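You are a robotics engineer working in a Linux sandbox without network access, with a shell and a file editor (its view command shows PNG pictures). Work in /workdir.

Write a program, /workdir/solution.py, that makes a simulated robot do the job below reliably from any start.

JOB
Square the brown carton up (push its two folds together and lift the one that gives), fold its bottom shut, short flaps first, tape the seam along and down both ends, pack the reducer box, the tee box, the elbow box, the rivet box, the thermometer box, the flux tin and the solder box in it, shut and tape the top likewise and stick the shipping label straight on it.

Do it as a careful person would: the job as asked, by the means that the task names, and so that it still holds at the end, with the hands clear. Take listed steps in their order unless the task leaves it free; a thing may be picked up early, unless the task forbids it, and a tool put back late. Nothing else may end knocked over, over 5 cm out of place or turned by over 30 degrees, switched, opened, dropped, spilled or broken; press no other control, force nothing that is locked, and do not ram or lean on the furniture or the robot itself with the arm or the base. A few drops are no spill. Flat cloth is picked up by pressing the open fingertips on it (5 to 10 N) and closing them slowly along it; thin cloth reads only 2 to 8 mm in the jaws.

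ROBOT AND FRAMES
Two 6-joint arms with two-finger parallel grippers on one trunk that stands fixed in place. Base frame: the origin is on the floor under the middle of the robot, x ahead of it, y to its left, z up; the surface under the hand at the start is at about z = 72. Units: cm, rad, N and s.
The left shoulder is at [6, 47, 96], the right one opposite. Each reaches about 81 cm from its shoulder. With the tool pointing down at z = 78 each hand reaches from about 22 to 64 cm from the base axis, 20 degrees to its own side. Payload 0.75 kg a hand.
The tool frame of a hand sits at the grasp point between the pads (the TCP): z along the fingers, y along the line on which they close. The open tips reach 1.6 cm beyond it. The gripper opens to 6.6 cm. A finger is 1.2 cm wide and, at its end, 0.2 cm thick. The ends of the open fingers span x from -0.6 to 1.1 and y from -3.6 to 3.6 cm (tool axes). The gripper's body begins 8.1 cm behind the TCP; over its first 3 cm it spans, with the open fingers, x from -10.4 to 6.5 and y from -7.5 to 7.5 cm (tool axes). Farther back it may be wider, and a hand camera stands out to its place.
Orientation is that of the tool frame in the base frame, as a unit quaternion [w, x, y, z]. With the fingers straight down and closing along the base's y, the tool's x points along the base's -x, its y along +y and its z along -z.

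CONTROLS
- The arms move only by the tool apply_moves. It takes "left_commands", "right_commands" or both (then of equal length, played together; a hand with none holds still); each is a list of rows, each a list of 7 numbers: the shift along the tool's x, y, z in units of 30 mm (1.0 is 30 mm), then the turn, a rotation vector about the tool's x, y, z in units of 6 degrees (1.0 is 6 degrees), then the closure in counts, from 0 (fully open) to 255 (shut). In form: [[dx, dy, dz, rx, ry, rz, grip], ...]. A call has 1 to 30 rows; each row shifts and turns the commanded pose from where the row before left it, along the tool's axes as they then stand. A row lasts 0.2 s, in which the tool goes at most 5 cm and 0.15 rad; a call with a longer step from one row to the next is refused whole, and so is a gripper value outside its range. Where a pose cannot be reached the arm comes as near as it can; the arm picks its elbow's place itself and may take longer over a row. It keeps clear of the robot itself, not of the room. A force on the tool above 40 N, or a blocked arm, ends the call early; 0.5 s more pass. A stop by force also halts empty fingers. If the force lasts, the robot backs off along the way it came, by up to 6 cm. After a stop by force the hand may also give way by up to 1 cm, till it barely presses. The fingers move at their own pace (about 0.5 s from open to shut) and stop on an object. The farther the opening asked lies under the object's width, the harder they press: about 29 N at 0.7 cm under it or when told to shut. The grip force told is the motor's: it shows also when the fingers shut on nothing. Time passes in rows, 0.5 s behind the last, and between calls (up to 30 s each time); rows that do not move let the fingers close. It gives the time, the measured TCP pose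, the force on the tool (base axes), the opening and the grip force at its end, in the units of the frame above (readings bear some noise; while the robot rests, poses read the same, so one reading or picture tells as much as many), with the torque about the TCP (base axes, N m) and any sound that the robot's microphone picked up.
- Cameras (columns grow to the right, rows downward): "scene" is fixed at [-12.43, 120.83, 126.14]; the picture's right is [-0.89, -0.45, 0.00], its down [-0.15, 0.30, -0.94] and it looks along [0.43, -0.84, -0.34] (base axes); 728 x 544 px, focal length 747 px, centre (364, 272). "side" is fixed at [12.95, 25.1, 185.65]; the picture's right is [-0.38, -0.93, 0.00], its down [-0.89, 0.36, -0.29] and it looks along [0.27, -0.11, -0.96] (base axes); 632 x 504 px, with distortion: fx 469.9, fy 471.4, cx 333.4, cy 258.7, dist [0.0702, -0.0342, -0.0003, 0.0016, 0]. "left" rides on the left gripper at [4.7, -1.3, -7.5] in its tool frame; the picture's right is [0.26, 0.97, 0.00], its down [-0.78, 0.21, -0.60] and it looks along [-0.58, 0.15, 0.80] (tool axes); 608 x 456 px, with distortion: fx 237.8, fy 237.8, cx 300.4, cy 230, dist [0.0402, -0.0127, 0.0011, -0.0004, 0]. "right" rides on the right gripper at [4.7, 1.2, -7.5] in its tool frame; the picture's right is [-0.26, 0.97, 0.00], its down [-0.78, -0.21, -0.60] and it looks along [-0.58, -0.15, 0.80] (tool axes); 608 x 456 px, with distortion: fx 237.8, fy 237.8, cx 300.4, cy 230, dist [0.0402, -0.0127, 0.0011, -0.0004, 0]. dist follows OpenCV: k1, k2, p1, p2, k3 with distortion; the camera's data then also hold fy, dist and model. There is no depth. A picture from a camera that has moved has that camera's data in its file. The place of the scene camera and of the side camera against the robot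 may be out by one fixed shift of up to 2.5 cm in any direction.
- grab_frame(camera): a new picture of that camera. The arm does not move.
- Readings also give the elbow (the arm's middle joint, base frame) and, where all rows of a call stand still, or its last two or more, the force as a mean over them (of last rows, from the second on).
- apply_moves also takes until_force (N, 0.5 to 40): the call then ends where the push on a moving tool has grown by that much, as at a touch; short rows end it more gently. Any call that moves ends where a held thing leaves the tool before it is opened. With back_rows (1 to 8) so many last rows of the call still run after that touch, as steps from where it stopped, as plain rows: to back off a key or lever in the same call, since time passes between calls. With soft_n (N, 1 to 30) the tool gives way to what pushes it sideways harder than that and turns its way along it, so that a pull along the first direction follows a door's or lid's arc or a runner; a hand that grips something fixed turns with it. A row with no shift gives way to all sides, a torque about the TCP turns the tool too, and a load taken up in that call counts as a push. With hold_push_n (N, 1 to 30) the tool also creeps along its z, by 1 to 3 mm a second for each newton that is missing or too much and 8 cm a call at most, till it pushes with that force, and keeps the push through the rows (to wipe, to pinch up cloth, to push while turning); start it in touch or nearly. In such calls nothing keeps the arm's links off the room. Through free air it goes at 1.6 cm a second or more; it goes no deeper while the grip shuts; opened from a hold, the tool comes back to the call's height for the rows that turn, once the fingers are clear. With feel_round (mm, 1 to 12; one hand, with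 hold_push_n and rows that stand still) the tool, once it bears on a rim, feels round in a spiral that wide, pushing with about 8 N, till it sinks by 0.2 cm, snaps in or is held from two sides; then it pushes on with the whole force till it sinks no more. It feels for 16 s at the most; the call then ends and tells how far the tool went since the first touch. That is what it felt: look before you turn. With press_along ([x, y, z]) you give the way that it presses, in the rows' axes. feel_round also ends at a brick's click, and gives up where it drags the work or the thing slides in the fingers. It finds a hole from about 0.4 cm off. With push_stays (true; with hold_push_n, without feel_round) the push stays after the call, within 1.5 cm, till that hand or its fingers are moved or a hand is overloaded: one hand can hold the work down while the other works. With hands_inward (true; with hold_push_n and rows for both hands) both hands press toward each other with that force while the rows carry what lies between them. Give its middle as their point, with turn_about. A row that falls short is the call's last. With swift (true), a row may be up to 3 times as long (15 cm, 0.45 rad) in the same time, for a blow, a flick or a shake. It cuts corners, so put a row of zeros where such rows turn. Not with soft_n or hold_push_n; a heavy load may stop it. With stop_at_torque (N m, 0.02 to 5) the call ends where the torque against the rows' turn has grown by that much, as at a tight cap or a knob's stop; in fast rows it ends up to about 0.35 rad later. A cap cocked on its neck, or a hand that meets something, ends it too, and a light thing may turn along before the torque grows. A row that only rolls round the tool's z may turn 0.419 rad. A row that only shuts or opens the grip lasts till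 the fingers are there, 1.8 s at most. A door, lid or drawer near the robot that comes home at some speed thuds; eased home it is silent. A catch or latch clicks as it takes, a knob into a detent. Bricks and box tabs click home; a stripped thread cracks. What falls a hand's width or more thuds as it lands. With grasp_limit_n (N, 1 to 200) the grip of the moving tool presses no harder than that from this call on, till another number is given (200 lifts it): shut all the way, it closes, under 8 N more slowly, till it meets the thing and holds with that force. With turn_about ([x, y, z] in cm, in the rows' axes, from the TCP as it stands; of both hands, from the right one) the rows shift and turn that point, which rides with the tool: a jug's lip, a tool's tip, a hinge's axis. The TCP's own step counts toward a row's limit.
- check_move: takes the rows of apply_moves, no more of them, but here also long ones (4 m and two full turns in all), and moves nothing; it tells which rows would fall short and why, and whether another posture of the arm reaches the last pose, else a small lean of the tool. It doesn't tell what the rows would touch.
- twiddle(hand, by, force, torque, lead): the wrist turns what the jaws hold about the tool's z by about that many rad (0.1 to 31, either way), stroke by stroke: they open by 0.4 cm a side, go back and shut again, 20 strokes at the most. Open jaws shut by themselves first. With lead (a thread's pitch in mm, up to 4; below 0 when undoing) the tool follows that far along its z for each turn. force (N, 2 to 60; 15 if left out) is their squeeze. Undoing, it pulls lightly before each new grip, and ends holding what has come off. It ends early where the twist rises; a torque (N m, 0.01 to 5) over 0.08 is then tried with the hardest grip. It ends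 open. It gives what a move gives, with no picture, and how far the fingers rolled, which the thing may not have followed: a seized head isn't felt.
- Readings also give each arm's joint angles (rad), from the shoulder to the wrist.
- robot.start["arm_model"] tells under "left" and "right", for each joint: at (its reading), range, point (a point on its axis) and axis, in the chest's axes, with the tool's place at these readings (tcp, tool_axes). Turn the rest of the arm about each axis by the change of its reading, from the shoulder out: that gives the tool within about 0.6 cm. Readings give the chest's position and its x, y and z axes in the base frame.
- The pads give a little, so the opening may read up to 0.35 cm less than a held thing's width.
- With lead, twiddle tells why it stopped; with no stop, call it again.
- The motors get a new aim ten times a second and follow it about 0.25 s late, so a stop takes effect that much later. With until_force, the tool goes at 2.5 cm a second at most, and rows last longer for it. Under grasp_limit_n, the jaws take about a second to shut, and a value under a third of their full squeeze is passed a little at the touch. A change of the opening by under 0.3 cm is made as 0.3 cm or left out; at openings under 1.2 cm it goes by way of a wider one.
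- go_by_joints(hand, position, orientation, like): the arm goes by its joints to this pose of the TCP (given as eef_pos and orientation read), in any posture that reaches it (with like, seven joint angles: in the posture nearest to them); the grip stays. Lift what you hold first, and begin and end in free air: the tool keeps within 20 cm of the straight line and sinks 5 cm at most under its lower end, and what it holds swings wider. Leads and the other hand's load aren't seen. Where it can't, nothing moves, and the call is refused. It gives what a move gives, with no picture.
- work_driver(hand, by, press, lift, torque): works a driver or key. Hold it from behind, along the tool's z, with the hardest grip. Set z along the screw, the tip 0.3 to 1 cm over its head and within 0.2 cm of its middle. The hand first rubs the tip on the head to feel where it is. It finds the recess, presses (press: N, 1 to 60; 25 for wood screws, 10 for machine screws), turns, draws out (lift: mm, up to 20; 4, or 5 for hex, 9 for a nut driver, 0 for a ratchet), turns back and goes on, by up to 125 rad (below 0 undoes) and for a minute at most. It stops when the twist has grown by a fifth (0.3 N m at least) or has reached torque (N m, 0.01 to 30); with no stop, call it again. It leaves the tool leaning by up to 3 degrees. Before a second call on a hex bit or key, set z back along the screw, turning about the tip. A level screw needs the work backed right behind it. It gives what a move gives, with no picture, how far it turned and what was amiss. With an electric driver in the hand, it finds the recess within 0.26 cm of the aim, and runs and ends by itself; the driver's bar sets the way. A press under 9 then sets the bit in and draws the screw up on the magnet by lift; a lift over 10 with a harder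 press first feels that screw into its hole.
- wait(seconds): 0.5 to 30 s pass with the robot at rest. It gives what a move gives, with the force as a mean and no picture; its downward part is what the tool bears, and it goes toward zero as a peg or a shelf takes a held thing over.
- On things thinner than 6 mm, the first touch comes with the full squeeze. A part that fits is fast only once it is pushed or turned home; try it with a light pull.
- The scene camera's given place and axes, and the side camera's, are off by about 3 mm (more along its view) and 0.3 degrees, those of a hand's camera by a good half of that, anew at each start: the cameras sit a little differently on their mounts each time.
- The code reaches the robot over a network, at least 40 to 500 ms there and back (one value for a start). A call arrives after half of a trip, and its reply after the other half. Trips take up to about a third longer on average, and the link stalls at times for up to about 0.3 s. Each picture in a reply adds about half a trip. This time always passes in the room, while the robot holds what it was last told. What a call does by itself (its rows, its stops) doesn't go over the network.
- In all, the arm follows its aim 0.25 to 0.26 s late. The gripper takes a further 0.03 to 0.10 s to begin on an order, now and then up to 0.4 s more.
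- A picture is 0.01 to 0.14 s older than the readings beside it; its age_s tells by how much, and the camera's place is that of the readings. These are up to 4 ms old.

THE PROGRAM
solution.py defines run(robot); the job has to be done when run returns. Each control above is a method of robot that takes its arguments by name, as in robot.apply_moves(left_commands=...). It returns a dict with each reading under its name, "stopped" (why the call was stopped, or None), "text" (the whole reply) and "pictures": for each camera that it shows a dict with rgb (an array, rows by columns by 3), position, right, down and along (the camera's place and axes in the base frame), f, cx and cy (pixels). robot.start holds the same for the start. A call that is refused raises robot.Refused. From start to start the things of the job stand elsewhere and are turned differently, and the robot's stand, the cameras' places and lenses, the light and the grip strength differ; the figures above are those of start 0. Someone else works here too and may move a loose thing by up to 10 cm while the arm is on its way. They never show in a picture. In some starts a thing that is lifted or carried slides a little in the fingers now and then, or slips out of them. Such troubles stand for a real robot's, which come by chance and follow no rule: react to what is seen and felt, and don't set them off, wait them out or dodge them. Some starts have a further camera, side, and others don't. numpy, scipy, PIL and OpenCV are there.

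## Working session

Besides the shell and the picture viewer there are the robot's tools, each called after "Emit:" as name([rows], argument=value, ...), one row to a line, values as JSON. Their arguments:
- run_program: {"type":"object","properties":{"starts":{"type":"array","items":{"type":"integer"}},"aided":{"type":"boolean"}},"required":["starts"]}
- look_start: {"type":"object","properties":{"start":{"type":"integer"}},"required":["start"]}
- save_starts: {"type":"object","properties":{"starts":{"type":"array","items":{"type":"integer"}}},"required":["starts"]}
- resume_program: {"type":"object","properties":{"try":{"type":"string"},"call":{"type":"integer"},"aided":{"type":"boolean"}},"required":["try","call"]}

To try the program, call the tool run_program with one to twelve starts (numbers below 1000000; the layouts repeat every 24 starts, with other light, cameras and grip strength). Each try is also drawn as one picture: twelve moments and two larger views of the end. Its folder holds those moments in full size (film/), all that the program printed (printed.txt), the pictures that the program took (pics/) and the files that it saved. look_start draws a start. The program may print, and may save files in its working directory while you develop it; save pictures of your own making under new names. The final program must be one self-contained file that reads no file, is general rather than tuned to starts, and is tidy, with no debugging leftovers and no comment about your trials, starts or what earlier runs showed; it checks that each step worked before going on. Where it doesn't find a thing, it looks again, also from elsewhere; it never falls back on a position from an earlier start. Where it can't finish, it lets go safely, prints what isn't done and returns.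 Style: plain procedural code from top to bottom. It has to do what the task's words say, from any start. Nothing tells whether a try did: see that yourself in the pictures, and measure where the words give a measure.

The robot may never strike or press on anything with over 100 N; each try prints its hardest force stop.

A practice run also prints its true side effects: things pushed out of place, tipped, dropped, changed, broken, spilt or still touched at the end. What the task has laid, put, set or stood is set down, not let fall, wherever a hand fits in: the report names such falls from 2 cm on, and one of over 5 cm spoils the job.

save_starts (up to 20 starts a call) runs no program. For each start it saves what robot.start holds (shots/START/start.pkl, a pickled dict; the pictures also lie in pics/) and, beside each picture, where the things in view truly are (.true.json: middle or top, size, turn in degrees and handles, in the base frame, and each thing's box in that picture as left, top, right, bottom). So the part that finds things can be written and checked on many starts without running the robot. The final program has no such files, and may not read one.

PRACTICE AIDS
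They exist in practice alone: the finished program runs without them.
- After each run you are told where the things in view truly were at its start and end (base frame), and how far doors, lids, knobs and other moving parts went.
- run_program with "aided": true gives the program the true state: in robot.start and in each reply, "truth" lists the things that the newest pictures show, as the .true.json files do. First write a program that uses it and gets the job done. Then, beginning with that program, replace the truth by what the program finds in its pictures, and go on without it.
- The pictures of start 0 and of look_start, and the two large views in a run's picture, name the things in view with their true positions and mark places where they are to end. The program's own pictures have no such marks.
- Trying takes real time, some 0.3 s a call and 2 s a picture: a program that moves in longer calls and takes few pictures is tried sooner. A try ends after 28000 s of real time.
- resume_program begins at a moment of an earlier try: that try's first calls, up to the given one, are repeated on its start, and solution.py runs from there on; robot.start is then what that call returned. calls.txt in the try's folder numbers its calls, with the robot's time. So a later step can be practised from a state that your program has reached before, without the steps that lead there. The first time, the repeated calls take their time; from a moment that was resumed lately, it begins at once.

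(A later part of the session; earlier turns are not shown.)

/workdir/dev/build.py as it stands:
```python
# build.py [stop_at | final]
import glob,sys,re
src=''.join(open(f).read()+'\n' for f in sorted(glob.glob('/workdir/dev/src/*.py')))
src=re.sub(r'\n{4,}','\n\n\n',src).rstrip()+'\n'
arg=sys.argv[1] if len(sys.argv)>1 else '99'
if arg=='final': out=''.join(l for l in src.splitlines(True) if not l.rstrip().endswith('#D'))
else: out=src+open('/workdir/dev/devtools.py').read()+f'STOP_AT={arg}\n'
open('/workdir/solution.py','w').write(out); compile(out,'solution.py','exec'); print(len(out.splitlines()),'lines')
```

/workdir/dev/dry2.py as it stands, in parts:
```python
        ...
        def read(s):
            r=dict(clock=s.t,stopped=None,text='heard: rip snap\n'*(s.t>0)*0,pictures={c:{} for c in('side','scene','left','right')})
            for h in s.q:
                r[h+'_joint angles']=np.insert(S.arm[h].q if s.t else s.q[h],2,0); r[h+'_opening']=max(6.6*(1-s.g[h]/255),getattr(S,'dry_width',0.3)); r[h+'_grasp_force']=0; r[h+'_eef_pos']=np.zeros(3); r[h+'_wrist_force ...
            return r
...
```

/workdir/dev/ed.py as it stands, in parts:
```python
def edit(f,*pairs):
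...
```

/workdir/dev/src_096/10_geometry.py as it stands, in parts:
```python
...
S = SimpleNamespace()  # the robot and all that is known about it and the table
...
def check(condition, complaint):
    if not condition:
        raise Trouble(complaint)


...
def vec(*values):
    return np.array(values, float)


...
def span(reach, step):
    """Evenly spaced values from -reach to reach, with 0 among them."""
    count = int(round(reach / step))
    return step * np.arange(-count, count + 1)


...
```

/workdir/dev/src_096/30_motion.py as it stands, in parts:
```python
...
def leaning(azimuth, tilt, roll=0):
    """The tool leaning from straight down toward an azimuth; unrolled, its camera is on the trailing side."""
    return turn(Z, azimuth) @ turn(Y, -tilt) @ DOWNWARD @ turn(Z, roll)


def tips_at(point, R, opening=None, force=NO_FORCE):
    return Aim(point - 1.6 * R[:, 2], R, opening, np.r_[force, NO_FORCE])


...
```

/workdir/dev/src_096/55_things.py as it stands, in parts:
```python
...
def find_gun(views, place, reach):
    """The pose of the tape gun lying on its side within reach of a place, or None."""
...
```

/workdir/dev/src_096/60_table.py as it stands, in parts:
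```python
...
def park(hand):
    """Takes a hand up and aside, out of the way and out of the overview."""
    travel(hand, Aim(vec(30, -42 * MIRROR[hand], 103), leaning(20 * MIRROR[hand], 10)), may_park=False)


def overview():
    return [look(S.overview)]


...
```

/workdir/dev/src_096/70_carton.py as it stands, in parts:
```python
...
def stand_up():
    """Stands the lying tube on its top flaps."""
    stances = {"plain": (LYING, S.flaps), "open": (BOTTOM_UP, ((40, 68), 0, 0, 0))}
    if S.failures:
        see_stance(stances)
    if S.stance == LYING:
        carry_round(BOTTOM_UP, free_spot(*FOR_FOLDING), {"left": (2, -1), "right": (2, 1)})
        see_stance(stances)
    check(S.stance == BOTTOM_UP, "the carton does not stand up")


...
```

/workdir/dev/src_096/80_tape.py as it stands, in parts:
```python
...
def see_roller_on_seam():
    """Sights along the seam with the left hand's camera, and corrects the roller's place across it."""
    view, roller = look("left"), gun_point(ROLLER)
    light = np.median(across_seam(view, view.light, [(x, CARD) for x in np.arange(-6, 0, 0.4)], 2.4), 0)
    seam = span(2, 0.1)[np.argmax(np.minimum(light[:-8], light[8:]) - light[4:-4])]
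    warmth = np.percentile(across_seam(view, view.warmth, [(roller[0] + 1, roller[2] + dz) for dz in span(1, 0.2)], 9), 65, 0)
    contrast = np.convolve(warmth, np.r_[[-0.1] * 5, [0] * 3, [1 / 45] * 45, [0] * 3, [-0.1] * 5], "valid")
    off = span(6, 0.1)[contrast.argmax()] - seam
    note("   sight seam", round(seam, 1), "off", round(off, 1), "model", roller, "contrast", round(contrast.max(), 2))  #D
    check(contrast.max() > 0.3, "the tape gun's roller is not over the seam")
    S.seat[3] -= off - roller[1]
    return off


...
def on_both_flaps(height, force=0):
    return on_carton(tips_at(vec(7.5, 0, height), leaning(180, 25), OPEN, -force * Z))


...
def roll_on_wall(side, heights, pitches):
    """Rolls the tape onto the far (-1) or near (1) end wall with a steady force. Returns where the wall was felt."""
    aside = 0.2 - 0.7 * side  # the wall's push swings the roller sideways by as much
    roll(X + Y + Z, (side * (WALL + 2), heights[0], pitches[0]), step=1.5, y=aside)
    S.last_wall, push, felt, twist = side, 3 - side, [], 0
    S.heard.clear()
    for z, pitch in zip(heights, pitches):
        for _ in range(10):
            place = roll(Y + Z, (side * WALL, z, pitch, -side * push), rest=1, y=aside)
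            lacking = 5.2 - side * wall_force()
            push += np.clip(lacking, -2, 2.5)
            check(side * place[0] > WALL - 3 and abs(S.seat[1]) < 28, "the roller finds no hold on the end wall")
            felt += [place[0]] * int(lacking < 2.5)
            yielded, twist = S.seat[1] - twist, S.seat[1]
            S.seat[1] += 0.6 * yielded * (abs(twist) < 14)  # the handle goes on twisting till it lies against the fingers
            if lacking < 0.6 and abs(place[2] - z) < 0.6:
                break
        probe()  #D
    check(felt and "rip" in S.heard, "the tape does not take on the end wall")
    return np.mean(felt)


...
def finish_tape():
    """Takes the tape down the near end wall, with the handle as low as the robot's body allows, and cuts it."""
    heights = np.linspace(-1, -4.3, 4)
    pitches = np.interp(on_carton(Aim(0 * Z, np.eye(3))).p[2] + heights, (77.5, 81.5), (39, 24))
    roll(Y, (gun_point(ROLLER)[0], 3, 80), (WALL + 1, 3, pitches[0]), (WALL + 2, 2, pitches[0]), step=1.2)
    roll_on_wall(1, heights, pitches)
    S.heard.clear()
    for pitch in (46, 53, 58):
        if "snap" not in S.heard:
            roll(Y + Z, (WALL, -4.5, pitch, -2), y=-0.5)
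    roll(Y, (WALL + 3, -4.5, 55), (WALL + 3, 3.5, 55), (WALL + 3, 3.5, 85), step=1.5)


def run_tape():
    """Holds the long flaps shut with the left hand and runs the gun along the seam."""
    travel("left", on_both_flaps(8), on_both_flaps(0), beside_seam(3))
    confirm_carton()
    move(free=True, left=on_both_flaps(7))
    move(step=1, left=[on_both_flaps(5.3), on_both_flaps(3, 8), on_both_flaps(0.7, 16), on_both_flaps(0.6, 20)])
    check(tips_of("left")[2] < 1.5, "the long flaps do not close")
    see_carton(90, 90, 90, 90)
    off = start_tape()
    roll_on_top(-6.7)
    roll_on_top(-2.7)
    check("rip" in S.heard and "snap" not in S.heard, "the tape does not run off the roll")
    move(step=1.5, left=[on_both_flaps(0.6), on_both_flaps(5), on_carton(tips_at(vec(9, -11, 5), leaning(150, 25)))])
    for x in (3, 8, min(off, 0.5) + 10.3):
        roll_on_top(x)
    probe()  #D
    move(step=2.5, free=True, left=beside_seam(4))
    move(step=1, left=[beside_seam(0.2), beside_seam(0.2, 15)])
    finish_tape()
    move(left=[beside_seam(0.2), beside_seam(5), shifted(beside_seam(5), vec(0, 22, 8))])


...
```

```bash
cd /workdir/dev; cat > /tmp/e.py <<'E'
exec(open('ed.py').read())
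edit('80',
'''    if S.failures:
        seen = find_gun(overview(),''','''    if S.failures:
        park("right")
        seen = find_gun(overview(),''',
'''    seam = span(2, 0.1)[np.argmax(''','''    check(abs(light[:8].mean() - light[-8:].mean()) < 0.45, "the long flaps do not both lie shut")
    seam = span(2, 0.1)[np.argmax(''',
'tips_at(vec(7.5, 0, height), leaning(180, 25)','tips_at(vec(7.5, 0.35, height), leaning(180, 25)',
'''            push += np.clip(lacking, -2, 2.5)
''','''            push = push + np.clip(lacking, -2, 2.5) if place[2] < -0.2 else 2  # a push would take it over the top edge
''',
'heights = np.linspace(-1, -4.3, 4)','heights = np.linspace(-1.2, -4.3, 4)',
'min(off, 0.5) + 10.3','10.8 + 0.4 * off')
E
python3 /tmp/e.py; grep -n "def park" -A16 src/*.py | cut -d- -f3-; cat src/70_carton.py
```

```text
src/60_table.py:58:def park(hand):
    """Takes a hand up and aside, out of the way and out of the overview."""
    travel(hand, Aim(vec(30, -42 * MIRROR[hand], 103), leaning(20 * MIRROR[hand], 10)), may_park=False)


def overview():
    return [look(S.overview)]


def survey():
    """Looks at the table from several places, which calibrates arms and cameras, and finds the things."""
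    hand_views, views = [], []
    for place, target, swing in LOOKOUTS:
        goals = {hand: postures(hand, *lookout(hand, place, target, swing)[:2])[0] for hand in HANDS}
        play({hand: [Row(q, OPEN, np.zeros(6)) for q in joint_rows(hand, S.arm[hand].q, goals[hand])] for hand in HANDS})
        hand_views += [look(hand) for hand in HANDS]
        views = views or overview()

# ---------------------------------------------------------------- squaring the carton up

FLAT_HEIGHT, LANDING = 1.3, -0.6
FOLD_TILT = 28  # puts the upper corner of a fingertip that stands on the table on the fold's upper layer


def at_left_fold(pose, line, inward, height, tilt=FOLD_TILT, force=NO_FORCE):
    """The left hand's aim at the flat carton's left fold, on a line along it; the force is in the carton's axes."""
    point = inward - 20.5, line, TABLE + 1.2 * sin(FOLD_TILT) + height
    return corner_at(placed(point, pose), leaning(pose[2], tilt), 0, turn(Z, pose[2]) @ force)


def at_right_fold(pose, line, inward, height, force=NO_FORCE):
    """The open right hand with one fingertip hooked over the right fold, and the other at a height over the carton.

    While the carton is nearly flat, the hook leans over the fold, since a push on its upper layer opens it best.
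    """
    lean = np.interp(height, (7, 13), (3, 0))
    R = turn(Y, -lean) @ turn(X, 14) @ turn(Z, -35) @ leaning(180, 0, 90)
    hook = vec(21.05 - inward, line + 0.3, TABLE + height - 0.8 + 0.07 * lean)
    return tips_at(placed(hook + OPEN / 2 * R[:, 1], pose), turn(Z, pose[2]) @ R, OPEN, turn(Z, pose[2]) @ force)


def waist_lever(poses, line):
    """The longer of the levers with which a push between the folds works on the arms' first joints."""
    across = np.column_stack([-sin(poses[:, 2]), cos(poses[:, 2])])
    return np.max([((poses[:, :2] - shoulder[:2]) * across).sum(1) + line for shoulder in SHOULDER.values()], 0)


def squaring_costs(poses, line):
    """How badly the flat carton lies at each pose for the hands to come down beside its folds."""
    blocks = blocks_of(set(S.things) - {"carton"})
    frames = [(vec(x, y, 0), turn(Z, yaw)) for x, y, yaw in poses]
    outline = block_points((-20.5, -13.6, TABLE + 0.5), (20.5, 13.6, TABLE + 0.6))[::2]
    costs = 3 * np.maximum(0.8 - room(outline, frames, blocks), 0) ** 2
    for hand, aim in zip(HANDS, (at_left_fold(0 * Z, line, LANDING, 0), at_right_fold(0 * Z, line, LANDING, FLAT_HEIGHT))):
        points = aim.p + hand_points(hand, aim.opening) @ aim.R.T
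        free = room(points[points[:, 2] < TABLE + 9], frames, blocks)
        costs += 0.6 * np.maximum(1.4 - free, 0) ** 2 + 4 * np.maximum(0.4 - free, 0) ** 2
    x, y, yaw = poses.T
    cramped = np.maximum(39 + 0.4 * S.failures + 0.2 * (yaw + 90) - x, 0) + 0.5 * np.maximum(y - 8, 0)
    return costs + 0.6 * cramped + 0.3 * np.maximum(waist_lever(poses, line) - 33, 0) + 0.02 * np.abs(x - 41)


def plan_squaring():
    """The best pose for the flat carton, whether it has to be moved there, and the line to push along."""
    pose = S.things["carton"]
    poses = np.vstack([pose, grid(np.arange(39, 48), pose[1] + span(8, 0.5), -90 + span(8, 4))])
    lines = (-4.0, -3.0, -1.5)
    costs = np.array([squaring_costs(poses, line) + 0.02 * line for line in lines])
    best = poses[costs.min(0).argmin()]
    note("   squaring", pose, costs[:, 0], "best", best, costs.min().round(2))  #D
    return best, costs[:, 0].min() > costs.min() + 0.6, lines[costs[:, 0].argmin()]


def drag_flat_carton(goal):
    """Slides the flat carton to a pose under the fingertips of both hands."""
    start, sprung = S.things["carton"], S.sizes["carton"][2]

    def press(hand, share, height, force=0):
        top = TABLE + (0.7 + 0.1 * sprung if hand == "left" else 1.3 + 0.4 * sprung)
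        points = [placed((15 * MIRROR[hand], 0, top + height), start + s * (goal - start)) for s in (share, 0, 1)]
        way = (points[2] - points[1]) / (norm(points[2] - points[1]) + 1) * (0 < share)
        return tips_at(points[0], leaning(40 * MIRROR[hand], 10), 0, force * (0.4 * way - Z))

    for hand in HANDS:
        travel(hand, press(hand, 0, 8 + sprung), press(hand, 0, 0), press(hand, 1, 0))
    move(free=True, **{hand: press(hand, 0, 2.5 + sprung) for hand in HANDS})
    move(step=1, **{hand: [press(hand, 0, 0)] + [press(hand, share, 0, 6) for share in (0, 0.02, 0.5, 1)]
                    + [press(hand, 1, 0.5), press(hand, 1, 6 + sprung)] for hand in HANDS})


def place_flat_carton():
    """Brings the flat carton to where there is room, and the hands over its folds. Returns the line to push along."""
    goal, must_move, line = plan_squaring()
    drift = np.zeros(3)
    for drags in range(4):
        if must_move:
            drag_flat_carton(goal - drift)
        pose = goal if must_move else S.things["carton"]
        travel("left", at_left_fold(pose, line, LANDING, 7.5), at_left_fold(pose, line, 7, 1, 44))
        travel("right", at_right_fold(pose, line, LANDING, 10 + S.sizes["carton"][2]), at_right_fold(pose, line, 10, 17))
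        if S.sizes["carton"][2]:
            check(not see_tube(), "the carton does not lie as it did")
        else:
            see_flat_carton()
        drift += np.clip(0.5 * (S.things["carton"] - pose), -0.8, 0.8) * must_move
        goal, must_move, line = plan_squaring()
        if not must_move:
            break
    return line


def square_up():
    """Pushes the two folds together and lifts the right one, till the carton lies as a square tube."""
    line = place_flat_carton()
    pose = S.things["carton"]
    squeeze = min(24 + S.failures, 880 / waist_lever(pose[None], line)[0])

    def lower(height, inward=0, force=0):
        return dict(left=at_left_fold(pose, line, LANDING, height + high["left"], force=-force * Z),
                    right=at_right_fold(pose, line, LANDING + inward, FLAT_HEIGHT + height + high["right"], -force * Z))

    def above_aim(hand):
        return measured(hand).p[2] - aimed(hand).p[2]

    def lift(*stages):
        """Each stage is the angle of the short walls, the squeeze and the right hand's downward push."""
        ways = {"left": [], "right": []}
        for angle, force, down in stages:
            slide, up = np.interp(angle, (35, 70), (LANDING, 7)), np.interp(angle, (22, 35, 80), (0, 0.3, 1))
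            ways["left"].append(at_left_fold(pose, line, slide + up * cos(angle), up + high["left"],
                                             np.interp(angle, (50, 80), (FOLD_TILT, 44)), force * X - Z * (angle < 30)))
            ways["right"].append(at_right_fold(pose, line, 17 * (1 - cos(angle)) - slide, 0.7 + 17 * sin(angle) + high["right"],
                                               -force * X - down * Z))
        move(step=0.8, **ways)
        overshoot = (measured("left").p - aimed("left").p - measured("right").p + aimed("right").p) @ heading(pose[2])
        note("   overshoot", stages[-1], round(overshoot, 1))  #D
        check(overshoot < 2.5, "a finger has slipped off the carton's fold")
        return overshoot

    sprung, high = S.sizes["carton"][2], dict.fromkeys(HANDS, 0)
    move(free=True, **lower(5 + sprung))
    move(free=True, **lower(2 + sprung))
    settle(*HANDS)
    move(step=0.6, rest=1, **lower(0, force=5))
    for out in (0.6, 1.2):
        if above_aim("left") > 0.22:  # the fingertip stands on the fold, not beside it
            move(step=0.6, rest=1, left=[at_left_fold(pose, line, LANDING - out, height, force=-force * Z)
                                         for height, force in ((1.2, 0), (0, 0), (0, 5))])
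    high = {hand: np.clip(above_aim(hand) + 0.05, -0.4, 0.3) for hand in HANDS}
    note("   felt", high)  #D
    move(**lower(0, force=2))
    move(step=0.3, **lower(0, 1.5, 2))
    lift((2, 6, 1), (2, 12, 0))
    for angle in (9, 15):
        lift((angle, 10 + angle / 3, -1), (angle, squeeze, -1), (angle, squeeze, -1), (angle, 16, -1))
        peek("side")  #D
    lift((22, 16, 3))
    if lift((35, 10, 4), (50, 7, 4)) < -2.6:
        lift((35, 8, 0), (18, 8, 0), (2, 8, 0), (2, 0, 0))
        raise Trouble("the carton does not give")
    lift((65, 5, 5), (80, 4, 7), (90, 3, 12))
    S.stance, S.flaps, S.carton = LYING, [0, 0, 0, 0], vec(*placed((-1.6, 0, 0), pose)[:2], pose[2] + 180)
    del S.things["carton"]
    move(step=1.5, left=[shifted(aimed("left"), out * heading(S.carton[2]) + up * Z) for out, up in ((0.5, 1.5), (2, 10))])
    see_carton()


def on_carton(aim, pose=None):
    """An aim, given in the axes of the carton from the middle of its upper face, in the base frame."""
    pose = S.carton if pose is None else pose
    top = S.stance.height + (HALF_WIDTH + CARD if S.stance.tilt else HALF_HEIGHT)
    axes = turn(Z, pose[2])
    return Aim(placed(aim.p + top * Z, pose), axes @ aim.R, aim.opening, (aim.push.reshape(2, 3) @ axes.T).ravel())


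def crease_force(angle, radius, torque, rest=0):
    """The force that holds a flap at an angle, at a radius from its crease."""
    yielding = (rest + 4.9) / 0.573
    return torque / radius * np.clip((angle - rest) / (yielding - rest), 0, 1) * np.interp(angle, (90, 120), (1, 0.6))


def in_carton(point):
    """A point of the base frame in the axes of the carton."""
    return (point - on_carton(Aim(0 * Z, np.eye(3))).p) @ turn(Z, S.carton[2])


def tips_of(hand):
    """Where a hand's fingertips are, in the axes of the carton."""
    return in_carton(backed(measured(hand), -1.6).p)


def pinning(hand, height, force=0):
    """Fingertips on the upper wall of the lying tube, which they keep from springing flat."""
    point, R, opening = (7 * X, leaning(180, 45), 4) if hand == "left" else (1.5 * Y, leaning(-30, 40), 6)
    return on_carton(tips_at(point + (height + 0.4) * Z, R, opening, force * (0.5 * X - Z)))


def pin(hand):
    travel(hand, pinning(hand, 4), pinning(hand, 0))
    move(step=1, **{hand: [pinning(hand, 0.3), pinning(hand, 0, 16 if hand == "left" else 22)]})
    check(abs(tips_of(hand)[2]) < 1.5, "the carton does not stand square")


def unpin(hand):
    aim = aimed(hand)
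    move(step=1.5, **{hand: [shifted(aim, 0 * Z), shifted(aim, 6 * Z - 2 * MIRROR[hand] * heading(S.carton[2]))]})


def lock_square():
    """Folds one short flap into the tube, which keeps it from springing flat again."""
    hinge = vec(HALF_LENGTH + CARD, HALF_HEIGHT - CARD, -7.7)

    def swung(swing, angle, away=0):
        inward = -X * cos(angle) - Y * sin(angle)
        point = hinge + 6 * (Y * cos(angle) - X * sin(angle)) - away * inward
        R = leaning(np.interp(angle, (-10, 35, 110), (-184 - 0.4 * swing, -167 - swing, -138)), 75, -0.4 * swing)
        return on_carton(tips_at(point, R, 0, inward * crease_force(angle, 6, 27) * (away == 0)))

    def merit(swing):
        """The hand swings away from the robot's body as far as it has to, and as the things let it."""
        aims, points = [swung(swing, -10, 2)] + [swung(swing, angle) for angle in range(0, 111, 10)], hand_points("left", 0)
        body, things = (room(points, aims, blocks).min() for blocks in ([(0 * Z, np.eye(3), *BODY)], blocks_of(S.things)))
        return min(body, 2.8) + 1.5 * min(things, 0.8) - 0.02 * swing

    fold = partial(swung, max((0, 5, 10, 15, 20), key=merit))
    note("   lock swing", fold.args, S.carton, [round(merit(s), 1) for s in (0, 5, 10, 15, 20)])  #D
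    for hand, other in (HANDS, HANDS[::-1]):
        pin(hand)
        unpin(other)
    travel("left", fold(-10, 2), fold(0), fold(110))
    see_carton()
    angle = -10
    for _ in range(3):
        move(step=1, left=[fold(a) for a in np.linspace(angle, 110, 9)])
        see_carton(100, 0, 0, 0)
        angle = azimuth_of(tips_of("left") - hinge) % 360 - 90
        note("   lock angle", round(angle))  #D
        if angle > 96:
            break
    check(88 < angle < 140, "the short flap does not fold in")
    move(step=1.5, left=[fold(a, 0.3) for a in (85, 65, 45, 25)] + [fold(0, 1), fold(-10, 4)])
    unpin("right")


def square_and_lock():
    if not (S.failures and see_tube()):
        square_up()
        lock_square()
        check(see_tube(), "the carton has sprung back")


# ---------------------------------------------------------------- turning the carton

FOR_FOLDING, FOR_TAPING, FOR_PACKING = (39, -1, 90), (39, 2, 150), (37, 5, 90)  # the carton's poses that suit the arms


def push_round(azimuth):
    """Turns the standing carton clockwise on the table, between a fingertip on each end wall."""
    def push(hand, pose, away=0, up=0):
        point = -MIRROR[hand] * vec(HALF_LENGTH + CARD + away, -2.5, 0)
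        R = leaning(180, 55) if hand == "left" else leaning(-45, 35, 45)
        return on_carton(corner_at(point + (up - 2.5) * Z, R, 0, -8 * unit(point) * (away == 0)), pose)

    goal = vec(*S.carton[:2], azimuth)
    for hand in HANDS:
        travel(hand, push(hand, S.carton, 2.5, 6), push(hand, S.carton), push(hand, goal))
    confirm_carton()
    move(step=2.5, free=True, **{hand: push(hand, S.carton, 2) for hand in HANDS})
    move(step=1.2, spin=0.09, **{hand: [push(hand, S.carton, 0.4)] + [push(hand, pose) for pose in np.linspace(S.carton, goal, 6)]
                                 for hand in HANDS})
    move(step=1.5, **{hand: [push(hand, goal, 1.5), push(hand, goal, 2.5, 6)] for hand in HANDS})
    S.carton = (S.carton + goal) / 2
    see_carton()
    check(abs(S.carton[2] - azimuth) < 18, "the carton does not turn")


def carry_round(stance, goal, grips):
    """Squeezes the end walls at these points and turns the carton a quarter turn away from the robot."""
    corners = np.array([o + a * u + b * v for o, u, v in carton_faces(S.stance, S.flaps) for a in (0, 1) for b in (0, 1)])
    corners -= S.stance.height * Z
    slants = {}

    def hold(hand, middle, axes, out=0, force=0, slant=None):
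        to_wall, forward = slant or slants[hand]
        inward, pointing = MIRROR[hand] * X, -Y * sin(forward) - Z * cos(forward)
        R = frame(sin(to_wall) * inward + cos(to_wall) * pointing, np.cross(inward, pointing))
        point = vec(0, *grips[hand]) - (HALF_LENGTH + CARD + out) * inward
        return corner_at(middle + axes @ point, axes @ R, 3.8, force * axes @ inward)

    def standing(up=0):
        return vec(*S.carton[:2], S.stance.height + up), turn(Z, S.carton[2])

    def path():
        half = (S.carton + goal) / 2
        steps = [standing(1.5)]
        for angle in range(0, 91, 15):
            height = TABLE + 2 - (corners @ turn(X, angle).T)[:, 2].min()
            steps.append((vec(*(half + (goal - half) * angle / 90)[:2], height), turn(Z, goal[2]) @ turn(X, angle)))
        return steps + [(vec(*goal[:2], stance.height - 0.1), steps[-1][1])]

    def whole_way(hand, slant=None):
        return [hold(hand, *standing(7), 3.5, slant=slant)] + [hold(hand, *step, slant=slant) for step in path()]

    def merit(hand, slant):
        aims = whole_way(hand, slant)
        free = room(hand_points(hand, 3.8), aims + [shifted(aims[0], -7 * Z)], surroundings()).min()
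        return min(ease(hand, aims), 0.3) + 0.1 * min(free, 1.5) - 0.003 * norm(vec(*slant) - (53, 45))

    for hand in HANDS:
        slants[hand] = max(itertools.product((50, 54, 60), (45, 35, 55, 25)), key=partial(merit, hand))
        note("   slant", hand, slants[hand], round(merit(hand, slants[hand]), 2))  #D
        travel(hand, *whole_way(hand))
    confirm_carton()
    move(free=True, **{hand: hold(hand, *standing(), 2) for hand in HANDS})
    move(step=0.7, **{hand: [hold(hand, *standing(), 0.5), hold(hand, *standing(), 0, 12)] for hand in HANDS})
    move(step=1.7, spin=0.1, **{hand: [hold(hand, *step, 0, 12) for step in path()] for hand in HANDS})
    middle, axes = path()[-1]
    move(step=1, **{hand: hold(hand, middle, axes, 2.5) for hand in HANDS})
    move(**{hand: hold(hand, middle + 9 * Z, axes, 5) for hand in HANDS})
    S.carton = goal


def stand_up():
    """Stands the lying tube on its top flaps."""
    stances = {"plain": (LYING, S.flaps), "open": (BOTTOM_UP, ((40, 68), 0, 0, 0))}
    if S.failures:
        see_stance(stances)
    if S.stance == LYING:
        carry_round(BOTTOM_UP, free_spot(*FOR_FOLDING), {"left": (2, -1), "right": (2, 1)})
        see_stance(stances)
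    check(S.stance == BOTTOM_UP, "the carton does not stand up")


def turn_over():
    """Tips the carton onto its side, and on onto its taped bottom."""
    stances = {"taped": (BOTTOM_UP, [90] * 4), "plain": (HALF_TURNED, [0] * 4), "open": (UPRIGHT, [0] * 4)}
    if S.failures:
        see_stance(stances)
    if S.stance == BOTTOM_UP:
        if S.carton[2] > 105:
            push_round(90)
        carry_round(HALF_TURNED, free_spot(43, 2, 90), dict.fromkeys(HANDS, (4.5, -1)))
        see_stance(stances)
    if S.stance == HALF_TURNED:
        carry_round(UPRIGHT, free_spot(*FOR_PACKING), dict.fromkeys(HANDS, (2.5, 0)))
        see_stance(stances)
    check(S.stance == UPRIGHT, "the carton does not tip over")


# ---------------------------------------------------------------- folding the flaps

def roles():
    """The hand that holds the carton and the one that folds its far flap.

    The tube stays a little out of square, so that flap clears the short ones better at one end. Turned over, the ends swap.
    """
    return HANDS if S.stance == BOTTOM_UP else HANDS[::-1]


def from_side(hand, tilt, roll=0, swing=0):
    """The axes of a hand that leans along the seam from its own end of the carton."""
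    return leaning(90 - MIRROR[hand] * (90 + swing), tilt, MIRROR[hand] * roll)


def on_flap(out, angle, radius, away):
    """A point off the outer face of the flap on the side `out`, and that face's normal."""
    normal = out * cos(angle) + Z * sin(angle)
    hinge = out * vec(HALF_LENGTH, HALF_WIDTH, 0)
    return hinge + radius * (Z * cos(angle) - out * sin(angle)) + (CARD + away) * normal, normal


def at_short_flap(hand, angle, away=0, rest=0):
    """Shut fingertips on the short flap at that hand's end."""
    radius = np.interp(angle, (-10, 0, 40, 60, 120), (7, 6.5, 7, 6.6, 5.2))
    point, normal = on_flap(-MIRROR[hand] * X, angle, radius, away + 0.15)
    tilt = np.interp(angle, (0, 60, 130), (32, 22, 10))
    R = from_side(hand, tilt, 90 * (hand == roles()[0]))
    return on_carton(tips_at(point - CARD * Z, R, 0, -normal * crease_force(angle, radius, 27, rest) * (away == 0)))


def astride_edge(hand, point, outward, height, away, force):
    """An open hand with one fingertip outside a wall, and the other on the flap that folds from it."""
    R = leaning(azimuth_of(outward) + 180, 15, 90 * MIRROR[hand])
    middle = point + (away - OPEN / 2 * cos(15)) * outward + (height - OPEN / 2 * sin(15)) * Z
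    return on_carton(tips_at(middle, R, OPEN, -force * Z))


def astride_end(height, away=0, force=0):
    hand = roles()[0]
    return astride_edge(hand, vec(-MIRROR[hand] * (HALF_LENGTH + CARD), 1.5, 0), -MIRROR[hand] * X, height, away, force)


def astride_far_side(height, away=0, force=0):
    return astride_edge("left", vec(1, -HALF_WIDTH - CARD, 0), -Y, height, away, force)


def pinching_far_flap(angle, radius, opening, inward=0, force=0, along=7):
    """The folding hand's fingers on both faces of the far flap."""
    hand, fold = roles()[1], turn(-X, angle)
    point = vec(-MIRROR[hand] * along, -HALF_WIDTH, 0) + fold @ vec(0, inward - CARD / 2, radius)
    return on_carton(tips_at(point, fold @ from_side(hand, np.interp(radius, (4.5, 10), (15, 30))), opening, -force * Z))


def over_far_flap(angle, up=0, force=6):
    """The holding fingers' flank on the far flap's edge, which it pushes straight down, so that the carton does not slide."""
    hand, edge, face = roles()[0], on_flap(-Y, angle, FLAP, 0)[0], on_flap(-Y, angle, FLAP - 2.2, 0)[0]
    R = from_side(hand, 58, swing=20)
    tip = vec(-7.5 * MIRROR[hand], edge[1] - 2.2, max(edge[2] - 0.5, face[2]) + up)
    return on_carton(tips_at(tip - 0.6 * R[:, 0], R, 0, -force * Z * (up == 0)))


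def pinching_near_flap(hand, height, opening, outward=0, force=0, pose=None):
    point = vec(-7 * MIRROR[hand], HALF_WIDTH + CARD / 2 + outward, height)
    return on_carton(tips_at(point, from_side(hand, 20), opening, -force * Z), pose)


def pressing_near_flap(angle, away=0, force=0):
    point, normal = on_flap(Y, angle, 6.7, away)
    R = leaning(-90, np.interp(angle, (0, 90), (35, 25)))
    return on_carton(corner_at(point, R, 0, -normal * (force + crease_force(angle, 6.7, 38)) * (away == 0)))


def leeway():
    """How far outside a wall a fingertip comes down to hold it."""
    return 1.3 + 0.4 * S.failures


def fold_short_flaps():
    """Folds both short flaps; the holding hand stays on its flap."""
    holder, folder = roles()
    first, second = partial(at_short_flap, holder), partial(at_short_flap, folder)
    fresh = S.flaps[HANDS.index(holder)] < 30
    travel(folder, backed(second(-10, 1), 4), second(112), pinching_far_flap(0, 10, 4), pinching_far_flap(50, 0, 4))
    travel(holder, *[backed(first(-10, 1), 4), first(112)][:2 * fresh], astride_end(8, leeway()), astride_end(0),
           over_far_flap(48, 3), over_far_flap(90))
    confirm_carton()
    angles = [0, 20, 40, 60, 80] + ([100, 118] if S.flaps[2] < 10 else [92])
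    move(step=2, free=True, **{folder: second(-10, 1), holder: first(-10, 1) if fresh else astride_end(5, leeway())})
    if fresh:
        move(step=1, **{holder: [first(a) for a in angles], folder: [second(a) for a in angles[:4]]})
        move(step=2, **{holder: [first(85, rest=62), first(58, 0.5), first(58, 3), astride_end(8, leeway()), astride_end(5, leeway())]})
    move(step=1, **{holder: [astride_end(2, leeway(), 2), astride_end(-0.3, leeway(), 5), astride_end(-0.3, 0, 5)]})
    check(tips_of(holder)[2] < -0.2, f"the {holder} short flap does not go down")
    move(step=1, **{folder: [second(min(a, 108)) for a in angles[4 * fresh:]]})
    S.flaps[:2] = 90, 90
    between = on_carton(tips_at(vec(-7 * MIRROR[folder], -3, 10.5), from_side(folder, 30), 5))
    move(step=2.5, **{folder: [second(85, rest=57), second(54, 0.5), second(54, 4), between, pinching_far_flap(0, 10.5, 5)]})
    see_carton(*[90 if hand == holder else (10, 90) for hand in HANDS], *S.flaps[2:])
    check(min(S.flaps[:2]) > 35, f"the {folder} short flap does not stay in")


def hold_near_flap(hand, goal=None):
    """Pinches the near long flap, by which the hand then holds the carton or takes it to a goal."""
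    pinching, splay = partial(pinching_near_flap, hand), -8 * sin(S.flaps[3])
    travel(hand, pinching(11, 5, 0.7 * splay), pinching(3, 5), pinching(3, 5, pose=goal))
    confirm_carton(7)
    move(free=True, **{hand: [pinching(10, 5, 0.7 * splay), pinching(3, 5, 0.5 * splay)]})
    move(rest=3, **{hand: pinching(3, 0)})
    check(0.1 < opening_of(hand) < 0.9, "the fingers have missed the near flap")


def let_go(hand):
    move(rest=2, **{hand: Aim(*aimed(hand)[:2], 4)})
    move(**{hand: backed(aimed(hand), 8)})


def fold_far_flap():
    """Pinches the far long flap at its crease and starts it over the short ones; the other hand presses it home."""
    holder, folder = roles()
    splay = 0.4 + 5.6 * sin(S.flaps[2])
    move(step=2.5, free=True, **{folder: [pinching_far_flap(0, 10.5, 5, splay), pinching_far_flap(0, 7, 5, splay),
                                          pinching_far_flap(0, 4, 4, 0.4)]})
    settle(folder)
    move(step=1, **{folder: pinching_far_flap(0, -0.2, 2.6, 0.4, 4)})
    move(rest=3, **{folder: pinching_far_flap(0, -0.2, 0, force=4)})
    check(0.1 < opening_of(folder) < 0.6 and tips_of(folder)[2] < 0.9, "the fingers have missed the far flap")
    move(step=0.5, spin=0.08, **{folder: [pinching_far_flap(angle, -0.2, 0, force=3) for angle in (20, 40, 51)]})
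    check(opening_of(folder) < 1.2, "the far flap jams on the short ones")
    S.flaps[:3] = 90, 90, 48
    move(step=2.5, **{holder: [astride_end(2, 0.8), astride_end(11, 0.8)]})
    move(free=True, **{holder: over_far_flap(50, 4)})
    move(step=0.7, **{holder: [over_far_flap(50, 0.5), over_far_flap(54)]})
    move(rest=2, **{folder: pinching_far_flap(50, 0.3, 1.4)})
    out = [pinching_far_flap(51, radius, opening, along=along)
           for radius, opening, along in ((1.7, 1.6, 7.4), (3, 2.6, 7.8), (4.8, 4, 8.3), (5, 4, 17))]
    move(step=1.5, **{folder: out + [shifted(out[-1], 8 * Z - 2 * MIRROR[folder] * heading(S.carton[2]))]})
    S.flaps[2] = 54
    hold_near_flap(folder)
    move(step=0.8, **{holder: [over_far_flap(65), over_far_flap(78, force=8), over_far_flap(92, force=13)]})
    check(tips_of(holder)[2] < 2, "the far flap does not go down")
    move(step=1.5, **{holder: [over_far_flap(70, 0.3), over_far_flap(48, 0.5), over_far_flap(48, 4)]})
    let_go(folder)
    move(**{hand: shifted(aimed(hand), vec(0, -12 * MIRROR[hand], 4)) for hand in HANDS})


def slide_carton(goal):
    """Takes the carton by its near flap, with the right hand, to a pose on the table."""
    hold_near_flap("right", goal)
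    way = [pinching_near_flap("right", 3.2, 0, pose=pose) for pose in np.linspace(S.carton, goal, 6)[1:]]
    move(step=1.5, spin=0.09, right=way + [pinching_near_flap("right", 3, 0, force=3, pose=goal)])
    S.carton = goal


def bring_carton_back(allowed):
    """Slides the open carton to its place if it stands too far from there."""
    spot = free_spot(*(FOR_FOLDING if S.stance == BOTTOM_UP else FOR_PACKING))
    if norm((S.carton - spot) * vec(1, 1, 0.3)) > allowed:
        slide_carton(spot)
        let_go("right")
        park("right")
        see_carton()


def fold_first_flaps():
    """Folds the short flaps and, over them, the far long flap."""
    if S.failures:
        see_carton((0, 88), (0, 88), (-12, 60), S.flaps[3])
    if S.flaps[2] < 35:
        bring_carton_back(7)
        fold_short_flaps()
        fold_far_flap()
        see_carton(85, 85, (2, 62), S.flaps[3])
        check(S.flaps[2] > 35, "the far flap does not stay over the short ones")


def fold_near_flap():
    """Turns the carton for the gun, and folds the near long flap while the left hand holds the far one."""
    if S.failures:
        see_carton(85, 85, (30, 62), (-12, 60))
    rest = S.flaps[3]
    if rest > 35:
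        return
    slide_carton(free_spot(*FOR_TAPING))
    travel("left", astride_far_side(9, leeway()), astride_far_side(0))
    see_carton(85, 85, (30, 62), rest / 2)
    move(step=1.2, left=[astride_far_side(8, leeway()), astride_far_side(5, leeway(), 2),
                         astride_far_side(0.2, leeway(), 9), astride_far_side(0.1, 0, 8)])
    check(tips_of("left")[2] < 0.6, "the far flap does not go down")
    S.flaps[2] = 88
    let_go("right")
    travel("right", backed(pressing_near_flap(rest - 8, 1), 4), pressing_near_flap(90))
    move(free=True, right=pressing_near_flap(rest - 8, 1))
    move(step=1, right=[pressing_near_flap(angle) for angle in np.linspace(rest + 2, 75, 5)] + [pressing_near_flap(92, force=3)])
    move(step=2, right=[pressing_near_flap(60, 0.3), pressing_near_flap(40, 2), backed(pressing_near_flap(30, 4), 12)],
         left=[astride_far_side(3, 0.8), astride_far_side(8, 0.8), shifted(astride_far_side(8, 0.8), vec(-5, 12, 3))])
    see_carton(85, 85, (30, 62), (2, 62))
    check(S.flaps[3] > 35, "the near flap does not stay in")
```

```bash
cd /workdir/dev; python3 build.py && (OMP_NUM_THREADS=1 K="TROUBLE LIMIT ==" timeout 250 python3 dry2.py 2 8 2>&1 | tail -12); cd /workdir; python3 dev/build.py final; python3 -m pyflakes solution.py 2>&1 | head; wc solution.py; grep -n "#D\|note(\|peek(\|probe(" solution.py | head
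```

```text
2523 lines
The label lies 0 degrees off the carton's edges.
The carton is packed, taped and labelled.
== 2 time 908 cpu 9
The label lies 0 degrees off the carton's edges.
The carton is packed, taped and labelled.
== 8 time 884 cpu 9
2361 lines
python3.13: No module named pyflakes
  2361  15098 112279 solution.py
```

Emit:
run_program(starts=[71,48,57,61])

```text
start 71: the program ran to its end; ended at 933 s after 440 calls; force stops 0; side effects: none; picture: runs/097_start71/film.png
truly, at the start (base frame, cm): brown carton middle [35.5, 17.5, 72.2], turned -88.0 degrees; reducer box middle [50.9, 60.4, 75.2], turned -54.0 degrees; brown carton inside top [31.0, 17.4, 80.8], turned -88.0 degrees; tee box middle [56.7, 51.8, 74.8], turned -59.0 degrees; elbow box middle [44.4, 56.1, 74.6], turned -55.0 degrees; rivet box middle [50.2, 47.5, 74.5], turned -52.0 degrees; thermometer box middle [38.0, 51.7, 74.7], turned -58.0 degrees; flux tin middle [43.8, 43.1, 74.6], turned -56.0 degrees; solder box middle [31.5, 47.4, 75.0], turned -53.0 degrees; shipping label middle [54.2, -34.0, 80.7], turned -92.0 degrees; brown carton back bottom flap middle [26.8, 0.2, 73.2], turned to 0.0 degrees (shut 90.0, open 0.0); brown carton back wall middle [36.2, 0.6, 73.2], turned to 178.0 degrees (shut 90.0, open 0.0); brown carton front bottom flap middle [26.1, 17.2, 72.2], turned to 0.0 degrees (shut 90.0, open 0.0); brown carton back top flap middle [45.6, 0.9, 73.2], turned to 0.0 degrees (shut 90.0, open 0.0); brown carton left bottom flap middle [26.4, 20.7, 72.9], turned to 0.0 degrees (shut 90.0, open 0.0); brown carton left wall middle [35.4, 21.1, 72.9], turned to 2.0 degrees (shut 90.0, open 0.0)
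truly, at the end (base frame, cm): brown carton middle [44.4, 10.9, 77.2], turned -34.0 degrees; shipping label middle [38.3, -0.3, 82.5], turned 57.0 degrees; order board middle [44.1, 49.6, 72.6], turned -56.0 degrees; tape board middle [47.4, -26.9, 72.6], turned -92.0 degrees; label feeder middle [56.8, -34.1, 76.9], turned -92.0 degrees; brown carton left top flap middle [33.3, 8.1, 81.9], turned to 89.9 degrees (shut 90.0, open 0.0); brown carton left wall middle [29.7, 10.4, 77.2], turned to 88.5 degrees (shut 90.0, open 0.0); brown carton front top flap middle [42.0, 7.4, 82.3], turned to 90.1 degrees (shut 90.0, open 0.0); red tape gun middle [48.5, -17.0, 76.1], turned -4.0 degrees
truly, parts that move: brown carton back bottom flap turns from 90 (shut) to 0 (open) degrees: 0 at the start, -3.3 to 90.3 on the way, 90 at the end; brown carton back wall turns from 90 (shut) to 0 (open) degrees: 178 at the start, 89 to 178 on the way, 91.5 at the end; brown carton front bottom flap turns from 90 (shut) to 0 (open) degrees: 0 at the start, -1.4 to 90.3 on the way, 90 at the end; brown carton back top flap turns from 90 (shut) to 0 (open) degrees: 0 at the start, -22.3 to 90.3 on the way, 90.1 at the end; brown carton left bottom flap turns from 90 (shut) to 0 (open) degrees: 0 at the start, 0 to 104.7 on the way, 89.7 at the end; brown carton left wall turns from 90 (shut) to 0 (open) degrees: 2 at the start, 2 to 91 on the way, 88.5 at the end; brown carton left top flap turns from 90 (shut) to 0 (open) degrees: 0 at the start, -0.2 to 109.5 on the way, 89.9 at the end; brown carton front top flap turns from 90 (shut) to 0 (open) degrees: 0 at the start, -25.7 to 90.3 on the way, 90.1 at the end
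The label lies 1 degrees off the carton's edges.
The carton is packed, taped and labelled.

start 48: the program ran to its end; ended at 816 s after 437 calls; force stops 0; side effects: none; picture: runs/097_start48/film.png
truly, at the start (base frame, cm): brown carton middle [42.2, 2.8, 72.2], turned -92.0 degrees; reducer box middle [33.6, 48.3, 75.2], turned 2.0 degrees; brown carton inside top [37.8, 3.0, 80.8], turned -92.0 degrees; tee box middle [44.0, 48.3, 74.8], turned -3.0 degrees; elbow box middle [33.5, 40.5, 74.6], turned 1.0 degrees; rivet box middle [43.9, 40.5, 74.5], turned 4.0 degrees; thermometer box middle [33.5, 32.7, 74.7], turned -2.0 degrees; flux tin middle [43.9, 32.7, 74.6], turned 0.0 degrees; solder box middle [33.5, 24.9, 75.0], turned 3.0 degrees; shipping label middle [61.5, -49.5, 80.7], turned -83.0 degrees; brown carton front bottom flap middle [32.9, 3.2, 72.2], turned to 0.0 degrees (shut 90.0, open 0.0); brown carton left bottom flap middle [33.4, 6.7, 72.9], turned to 0.0 degrees (shut 90.0, open 0.0); brown carton left wall middle [42.4, 6.3, 72.9], turned to 2.0 degrees (shut 90.0, open 0.0); brown carton back bottom flap middle [32.2, -13.8, 73.2], turned to 0.0 degrees (shut 90.0, open 0.0); brown carton back wall middle [41.6, -14.2, 73.2], turned to 178.0 degrees (shut 90.0, open 0.0); brown carton right bottom flap middle [32.5, -17.3, 72.5], turned to -0.0 degrees (shut 90.0, open 0.0)
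truly, at the end (base frame, cm): brown carton middle [43.8, 9.5, 77.2], turned -33.0 degrees; shipping label middle [38.0, -1.1, 82.5], turned 56.0 degrees; order board middle [38.7, 36.6, 72.6], turned 0.0 degrees; tape board middle [53.7, -43.4, 72.6], turned -83.0 degrees; red tape gun middle [54.8, -32.8, 76.1], turned 15.0 degrees; brown carton left top flap middle [32.8, 6.5, 81.9], turned to 89.9 degrees (shut 90.0, open 0.0); brown carton left wall middle [29.1, 8.8, 77.2], turned to 88.0 degrees (shut 90.0, open 0.0); brown carton front top flap middle [41.4, 5.9, 82.3], turned to 90.1 degrees (shut 90.0, open 0.0); label feeder middle [64.1, -49.1, 76.9], turned -83.0 degrees
truly, parts that move: brown carton front bottom flap turns from 90 (shut) to 0 (open) degrees: 0 at the start, -1.7 to 90.3 on the way, 90 at the end; brown carton left bottom flap turns from 90 (shut) to 0 (open) degrees: 0 at the start, 0 to 106.6 on the way, 89.7 at the end; brown carton left wall turns from 90 (shut) to 0 (open) degrees: 2 at the start, 2 to 89.5 on the way, 88 at the end; brown carton back bottom flap turns from 90 (shut) to 0 (open) degrees: 0 at the start, -4.6 to 90.3 on the way, 90 at the end; brown carton back wall turns from 90 (shut) to 0 (open) degrees: 178 at the start, 90.5 to 178 on the way, 92 at the end; brown carton right bottom flap turns from 90 (shut) to 0 (open) degrees: -0 at the start, -0 to 106.5 on the way, 89.7 at the end; brown carton right wall turns from 90 (shut) to 0 (open) degrees: 2 at the start, 2 to 89.5 on the way, 88 at the end; brown carton back top flap turns from 90 (shut) to 0 (open) degrees: 0 at the start, -22.4 to 90.3 on the way, 89.8 at the end
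The label lies 0 degrees off the carton's edges.
The carton is packed, taped and labelled.

start 57: the program ran to its end; ended at 976 s after 439 calls; force stops 0; side effects: none; picture: runs/097_start57/film.png
truly, at the start (base frame, cm): brown carton middle [39.0, 9.9, 72.2], turned -83.0 degrees; reducer box middle [51.2, 43.0, 75.2], turned -83.0 degrees; brown carton inside top [34.5, 9.4, 80.8], turned -83.0 degrees; tee box middle [52.0, 32.7, 74.8], turned -88.0 degrees; elbow box middle [43.4, 42.4, 74.6], turned -84.0 degrees; rivet box middle [44.3, 32.0, 74.5], turned -81.0 degrees; thermometer box middle [35.6, 41.7, 74.7], turned -87.0 degrees; flux tin middle [36.5, 31.4, 74.6], turned -85.0 degrees; solder box middle [27.9, 41.1, 75.0], turned -82.0 degrees; shipping label middle [51.5, -43.3, 80.7], turned -87.0 degrees; brown carton back bottom flap middle [31.8, -8.1, 73.2], turned to 0.0 degrees (shut 90.0, open 0.0); brown carton back wall middle [41.1, -6.9, 73.2], turned to 178.0 degrees (shut 90.0, open 0.0); brown carton front bottom flap middle [29.6, 8.7, 72.2], turned to 0.0 degrees (shut 90.0, open 0.0); brown carton left bottom flap middle [29.6, 12.3, 72.9], turned to 0.0 degrees (shut 90.0, open 0.0); brown carton left wall middle [38.5, 13.4, 72.9], turned to 2.0 degrees (shut 90.0, open 0.0); brown carton right bottom flap middle [32.6, -11.5, 72.5], turned to -0.0 degrees (shut 90.0, open 0.0)
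truly, at the end (base frame, cm): brown carton middle [44.3, 9.1, 77.2], turned -34.0 degrees; shipping label middle [37.4, -2.5, 82.5], turned 57.0 degrees; order board middle [39.9, 36.9, 72.6], turned -85.0 degrees; tape board middle [44.1, -36.7, 72.6], turned -87.0 degrees; red tape gun middle [43.4, -29.0, 76.1], turned -1.0 degrees; label feeder middle [54.1, -43.1, 76.9], turned -87.0 degrees; brown carton left top flap middle [33.1, 6.2, 81.9], turned to 89.9 degrees (shut 90.0, open 0.0); brown carton left wall middle [29.5, 8.5, 77.2], turned to 89.0 degrees (shut 90.0, open 0.0); brown carton front top flap middle [41.9, 5.5, 82.3], turned to 90.1 degrees (shut 90.0, open 0.0)
truly, parts that move: brown carton back bottom flap turns from 90 (shut) to 0 (open) degrees: 0 at the start, -2.5 to 90.3 on the way, 90 at the end; brown carton back wall turns from 90 (shut) to 0 (open) degrees: 178 at the start, 91 to 178 on the way, 91 at the end; brown carton front bottom flap turns from 90 (shut) to 0 (open) degrees: 0 at the start, -1.4 to 90.3 on the way, 90 at the end; brown carton left bottom flap turns from 90 (shut) to 0 (open) degrees: 0 at the start, 0 to 108.5 on the way, 89.7 at the end; brown carton left wall turns from 90 (shut) to 0 (open) degrees: 2 at the start, 2 to 91.6 on the way, 89 at the end; brown carton right bottom flap turns from 90 (shut) to 0 (open) degrees: -0 at the start, -0 to 108.3 on the way, 89.7 at the end; brown carton left top flap turns from 90 (shut) to 0 (open) degrees: 0 at the start, -0.1 to 105.4 on the way, 89.9 at the end; brown carton front top flap turns from 90 (shut) to 0 (open) degrees: 0 at the start, -32.6 to 90.3 on the way, 90.1 at the end
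The label lies 0 degrees off the carton's edges.
The carton is packed, taped and labelled.

start 61: the program ran to its end; ended at 1051 s after 528 calls; force stops 0; side effects: none; picture: runs/097_start61/film.png
truly, at the start (base frame, cm): brown carton middle [45.1, 2.8, 72.2], turned -112.0 degrees; reducer box middle [31.6, 34.2, 75.2], turned 90.0 degrees; brown carton inside top [40.9, 4.5, 80.8], turned -112.0 degrees; tee box middle [32.1, 44.6, 74.8], turned 85.0 degrees; elbow box middle [39.4, 33.9, 74.6], turned 89.0 degrees; rivet box middle [39.9, 44.3, 74.5], turned 92.0 degrees; thermometer box middle [47.2, 33.6, 74.7], turned 86.0 degrees; flux tin middle [47.7, 43.9, 74.6], turned 88.0 degrees; solder box middle [55.0, 33.2, 75.0], turned 91.0 degrees; shipping label middle [56.3, -49.1, 80.7], turned -71.0 degrees; brown carton back bottom flap middle [30.0, -9.4, 73.2], turned to 0.0 degrees (shut 90.0, open 0.0); brown carton front bottom flap middle [36.4, 6.3, 72.2], turned to 0.0 degrees (shut 90.0, open 0.0); brown carton back wall middle [38.7, -12.9, 73.2], turned to 178.0 degrees (shut 90.0, open 0.0); brown carton left bottom flap middle [38.0, 9.4, 72.9], turned to 0.0 degrees (shut 90.0, open 0.0); order board middle [43.5, 38.9, 72.6], turned 88.0 degrees; brown carton right bottom flap middle [29.0, -12.8, 72.5], turned to -0.0 degrees (shut 90.0, open 0.0)
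truly, at the end (base frame, cm): brown carton middle [44.4, 8.9, 77.2], turned -34.0 degrees; shipping label middle [37.9, -2.3, 82.5], turned 58.0 degrees; red tape gun middle [44.8, -36.9, 76.1], turned 14.0 degrees; order board middle [43.5, 38.9, 72.6], turned 88.0 degrees; tape board middle [47.5, -44.8, 72.6], turned -71.0 degrees; label feeder middle [58.8, -48.3, 76.9], turned -71.0 degrees; brown carton left top flap middle [33.2, 6.0, 81.9], turned to 89.9 degrees (shut 90.0, open 0.0); brown carton left wall middle [29.6, 8.4, 77.2], turned to 88.9 degrees (shut 90.0, open 0.0); brown carton front top flap middle [42.0, 5.3, 82.3], turned to 90.1 degrees (shut 90.0, open 0.0)
truly, parts that move: brown carton back bottom flap turns from 90 (shut) to 0 (open) degrees: 0 at the start, -3.2 to 90.3 on the way, 90 at the end; brown carton front bottom flap turns from 90 (shut) to 0 (open) degrees: 0 at the start, -1.4 to 90.3 on the way, 90 at the end; brown carton back wall turns from 90 (shut) to 0 (open) degrees: 178 at the start, 91.1 to 178 on the way, 91.1 at the end; brown carton left bottom flap turns from 90 (shut) to 0 (open) degrees: 0 at the start, 0 to 106.6 on the way, 89.7 at the end; brown carton right bottom flap turns from 90 (shut) to 0 (open) degrees: -0 at the start, -0 to 107.7 on the way, 89.7 at the end; brown carton right wall turns from 90 (shut) to 0 (open) degrees: 2 at the start, 2 to 91 on the way, 88.9 at the end; brown carton back top flap turns from 90 (shut) to 0 (open) degrees: 0 at the start, -22.9 to 90.3 on the way, 90.1 at the end; brown carton left wall turns from 90 (shut) to 0 (open) degrees: 2 at the start, 2 to 91.1 on the way, 88.9 at the end
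Trying to tape the top seam: the tape does not lie all along the seam and down both ends
The label lies 1 degrees off the carton's edges.
The carton is packed, taped and labelled.
```

```bash
cd /workdir; cp solution.py dev/solution_097.py; cp -r dev/src dev/src_097; ls runs/097_start61/film | head -20; ls runs/097_start61/pics | tail -30 | tr '\n' ' '; cat /tmp/mp.py
```

```text
00_0s.png
01_59s.png
02_94s.png
03_123s.png
04_174s.png
05_247s.png
06_346s.png
07_483s.png
08_664s.png
09_780s.png
10_916s.png
11_1051s.png
492_side.json 492_side.png 495_side.json 495_side.png 497_right.json 497_right.png 498_left.json 498_left.png 510_right.json 510_right.png 512_left.json 512_left.png 544_right.json 544_right.png 551_side.json 551_side.png 552_left.json 552_left.png 553_right.json 553_right.png 555_side.json 555_side.png 562_side.json 562_side.png 563_side.json 563_side.png 581_side.json 581_side.png 582_side.json 582_side.png import sys,glob
from PIL import Image, ImageDraw
run,cols,w=sys.argv[1],int(sys.argv[2]),int(sys.argv[3])
ims=[]
for a in sys.argv[4:]:
    n,*c=a.split(':')
    f=glob.glob(f'/workdir/runs/{run}/pics/{int(n):03d}_*.png')[0] if n[0]!='f' else sorted(glob.glob(f'/workdir/runs/{run}/film/*'))[int(n[1:])]
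    im=Image.open(f).convert('RGB')
    if c:
        x,y,s=map(int,c[0].split(',')); im=im.crop((x,y,x+s,y+int(s*0.8)))
    im=im.resize((w,int(w*0.8)),Image.LANCZOS); ImageDraw.Draw(im).text((3,3),f.split('/')[-1],fill=(255,0,0)); ims.append(im)
rows=(len(ims)+cols-1)//cols
M=Image.new('RGB',(cols*w,rows*int(w*0.8)))
for i,im in enumerate(ims): M.paste(im,((i%cols)*w,(i//cols)*int(w*0.8)))
M.save('/tmp/m.png')
```

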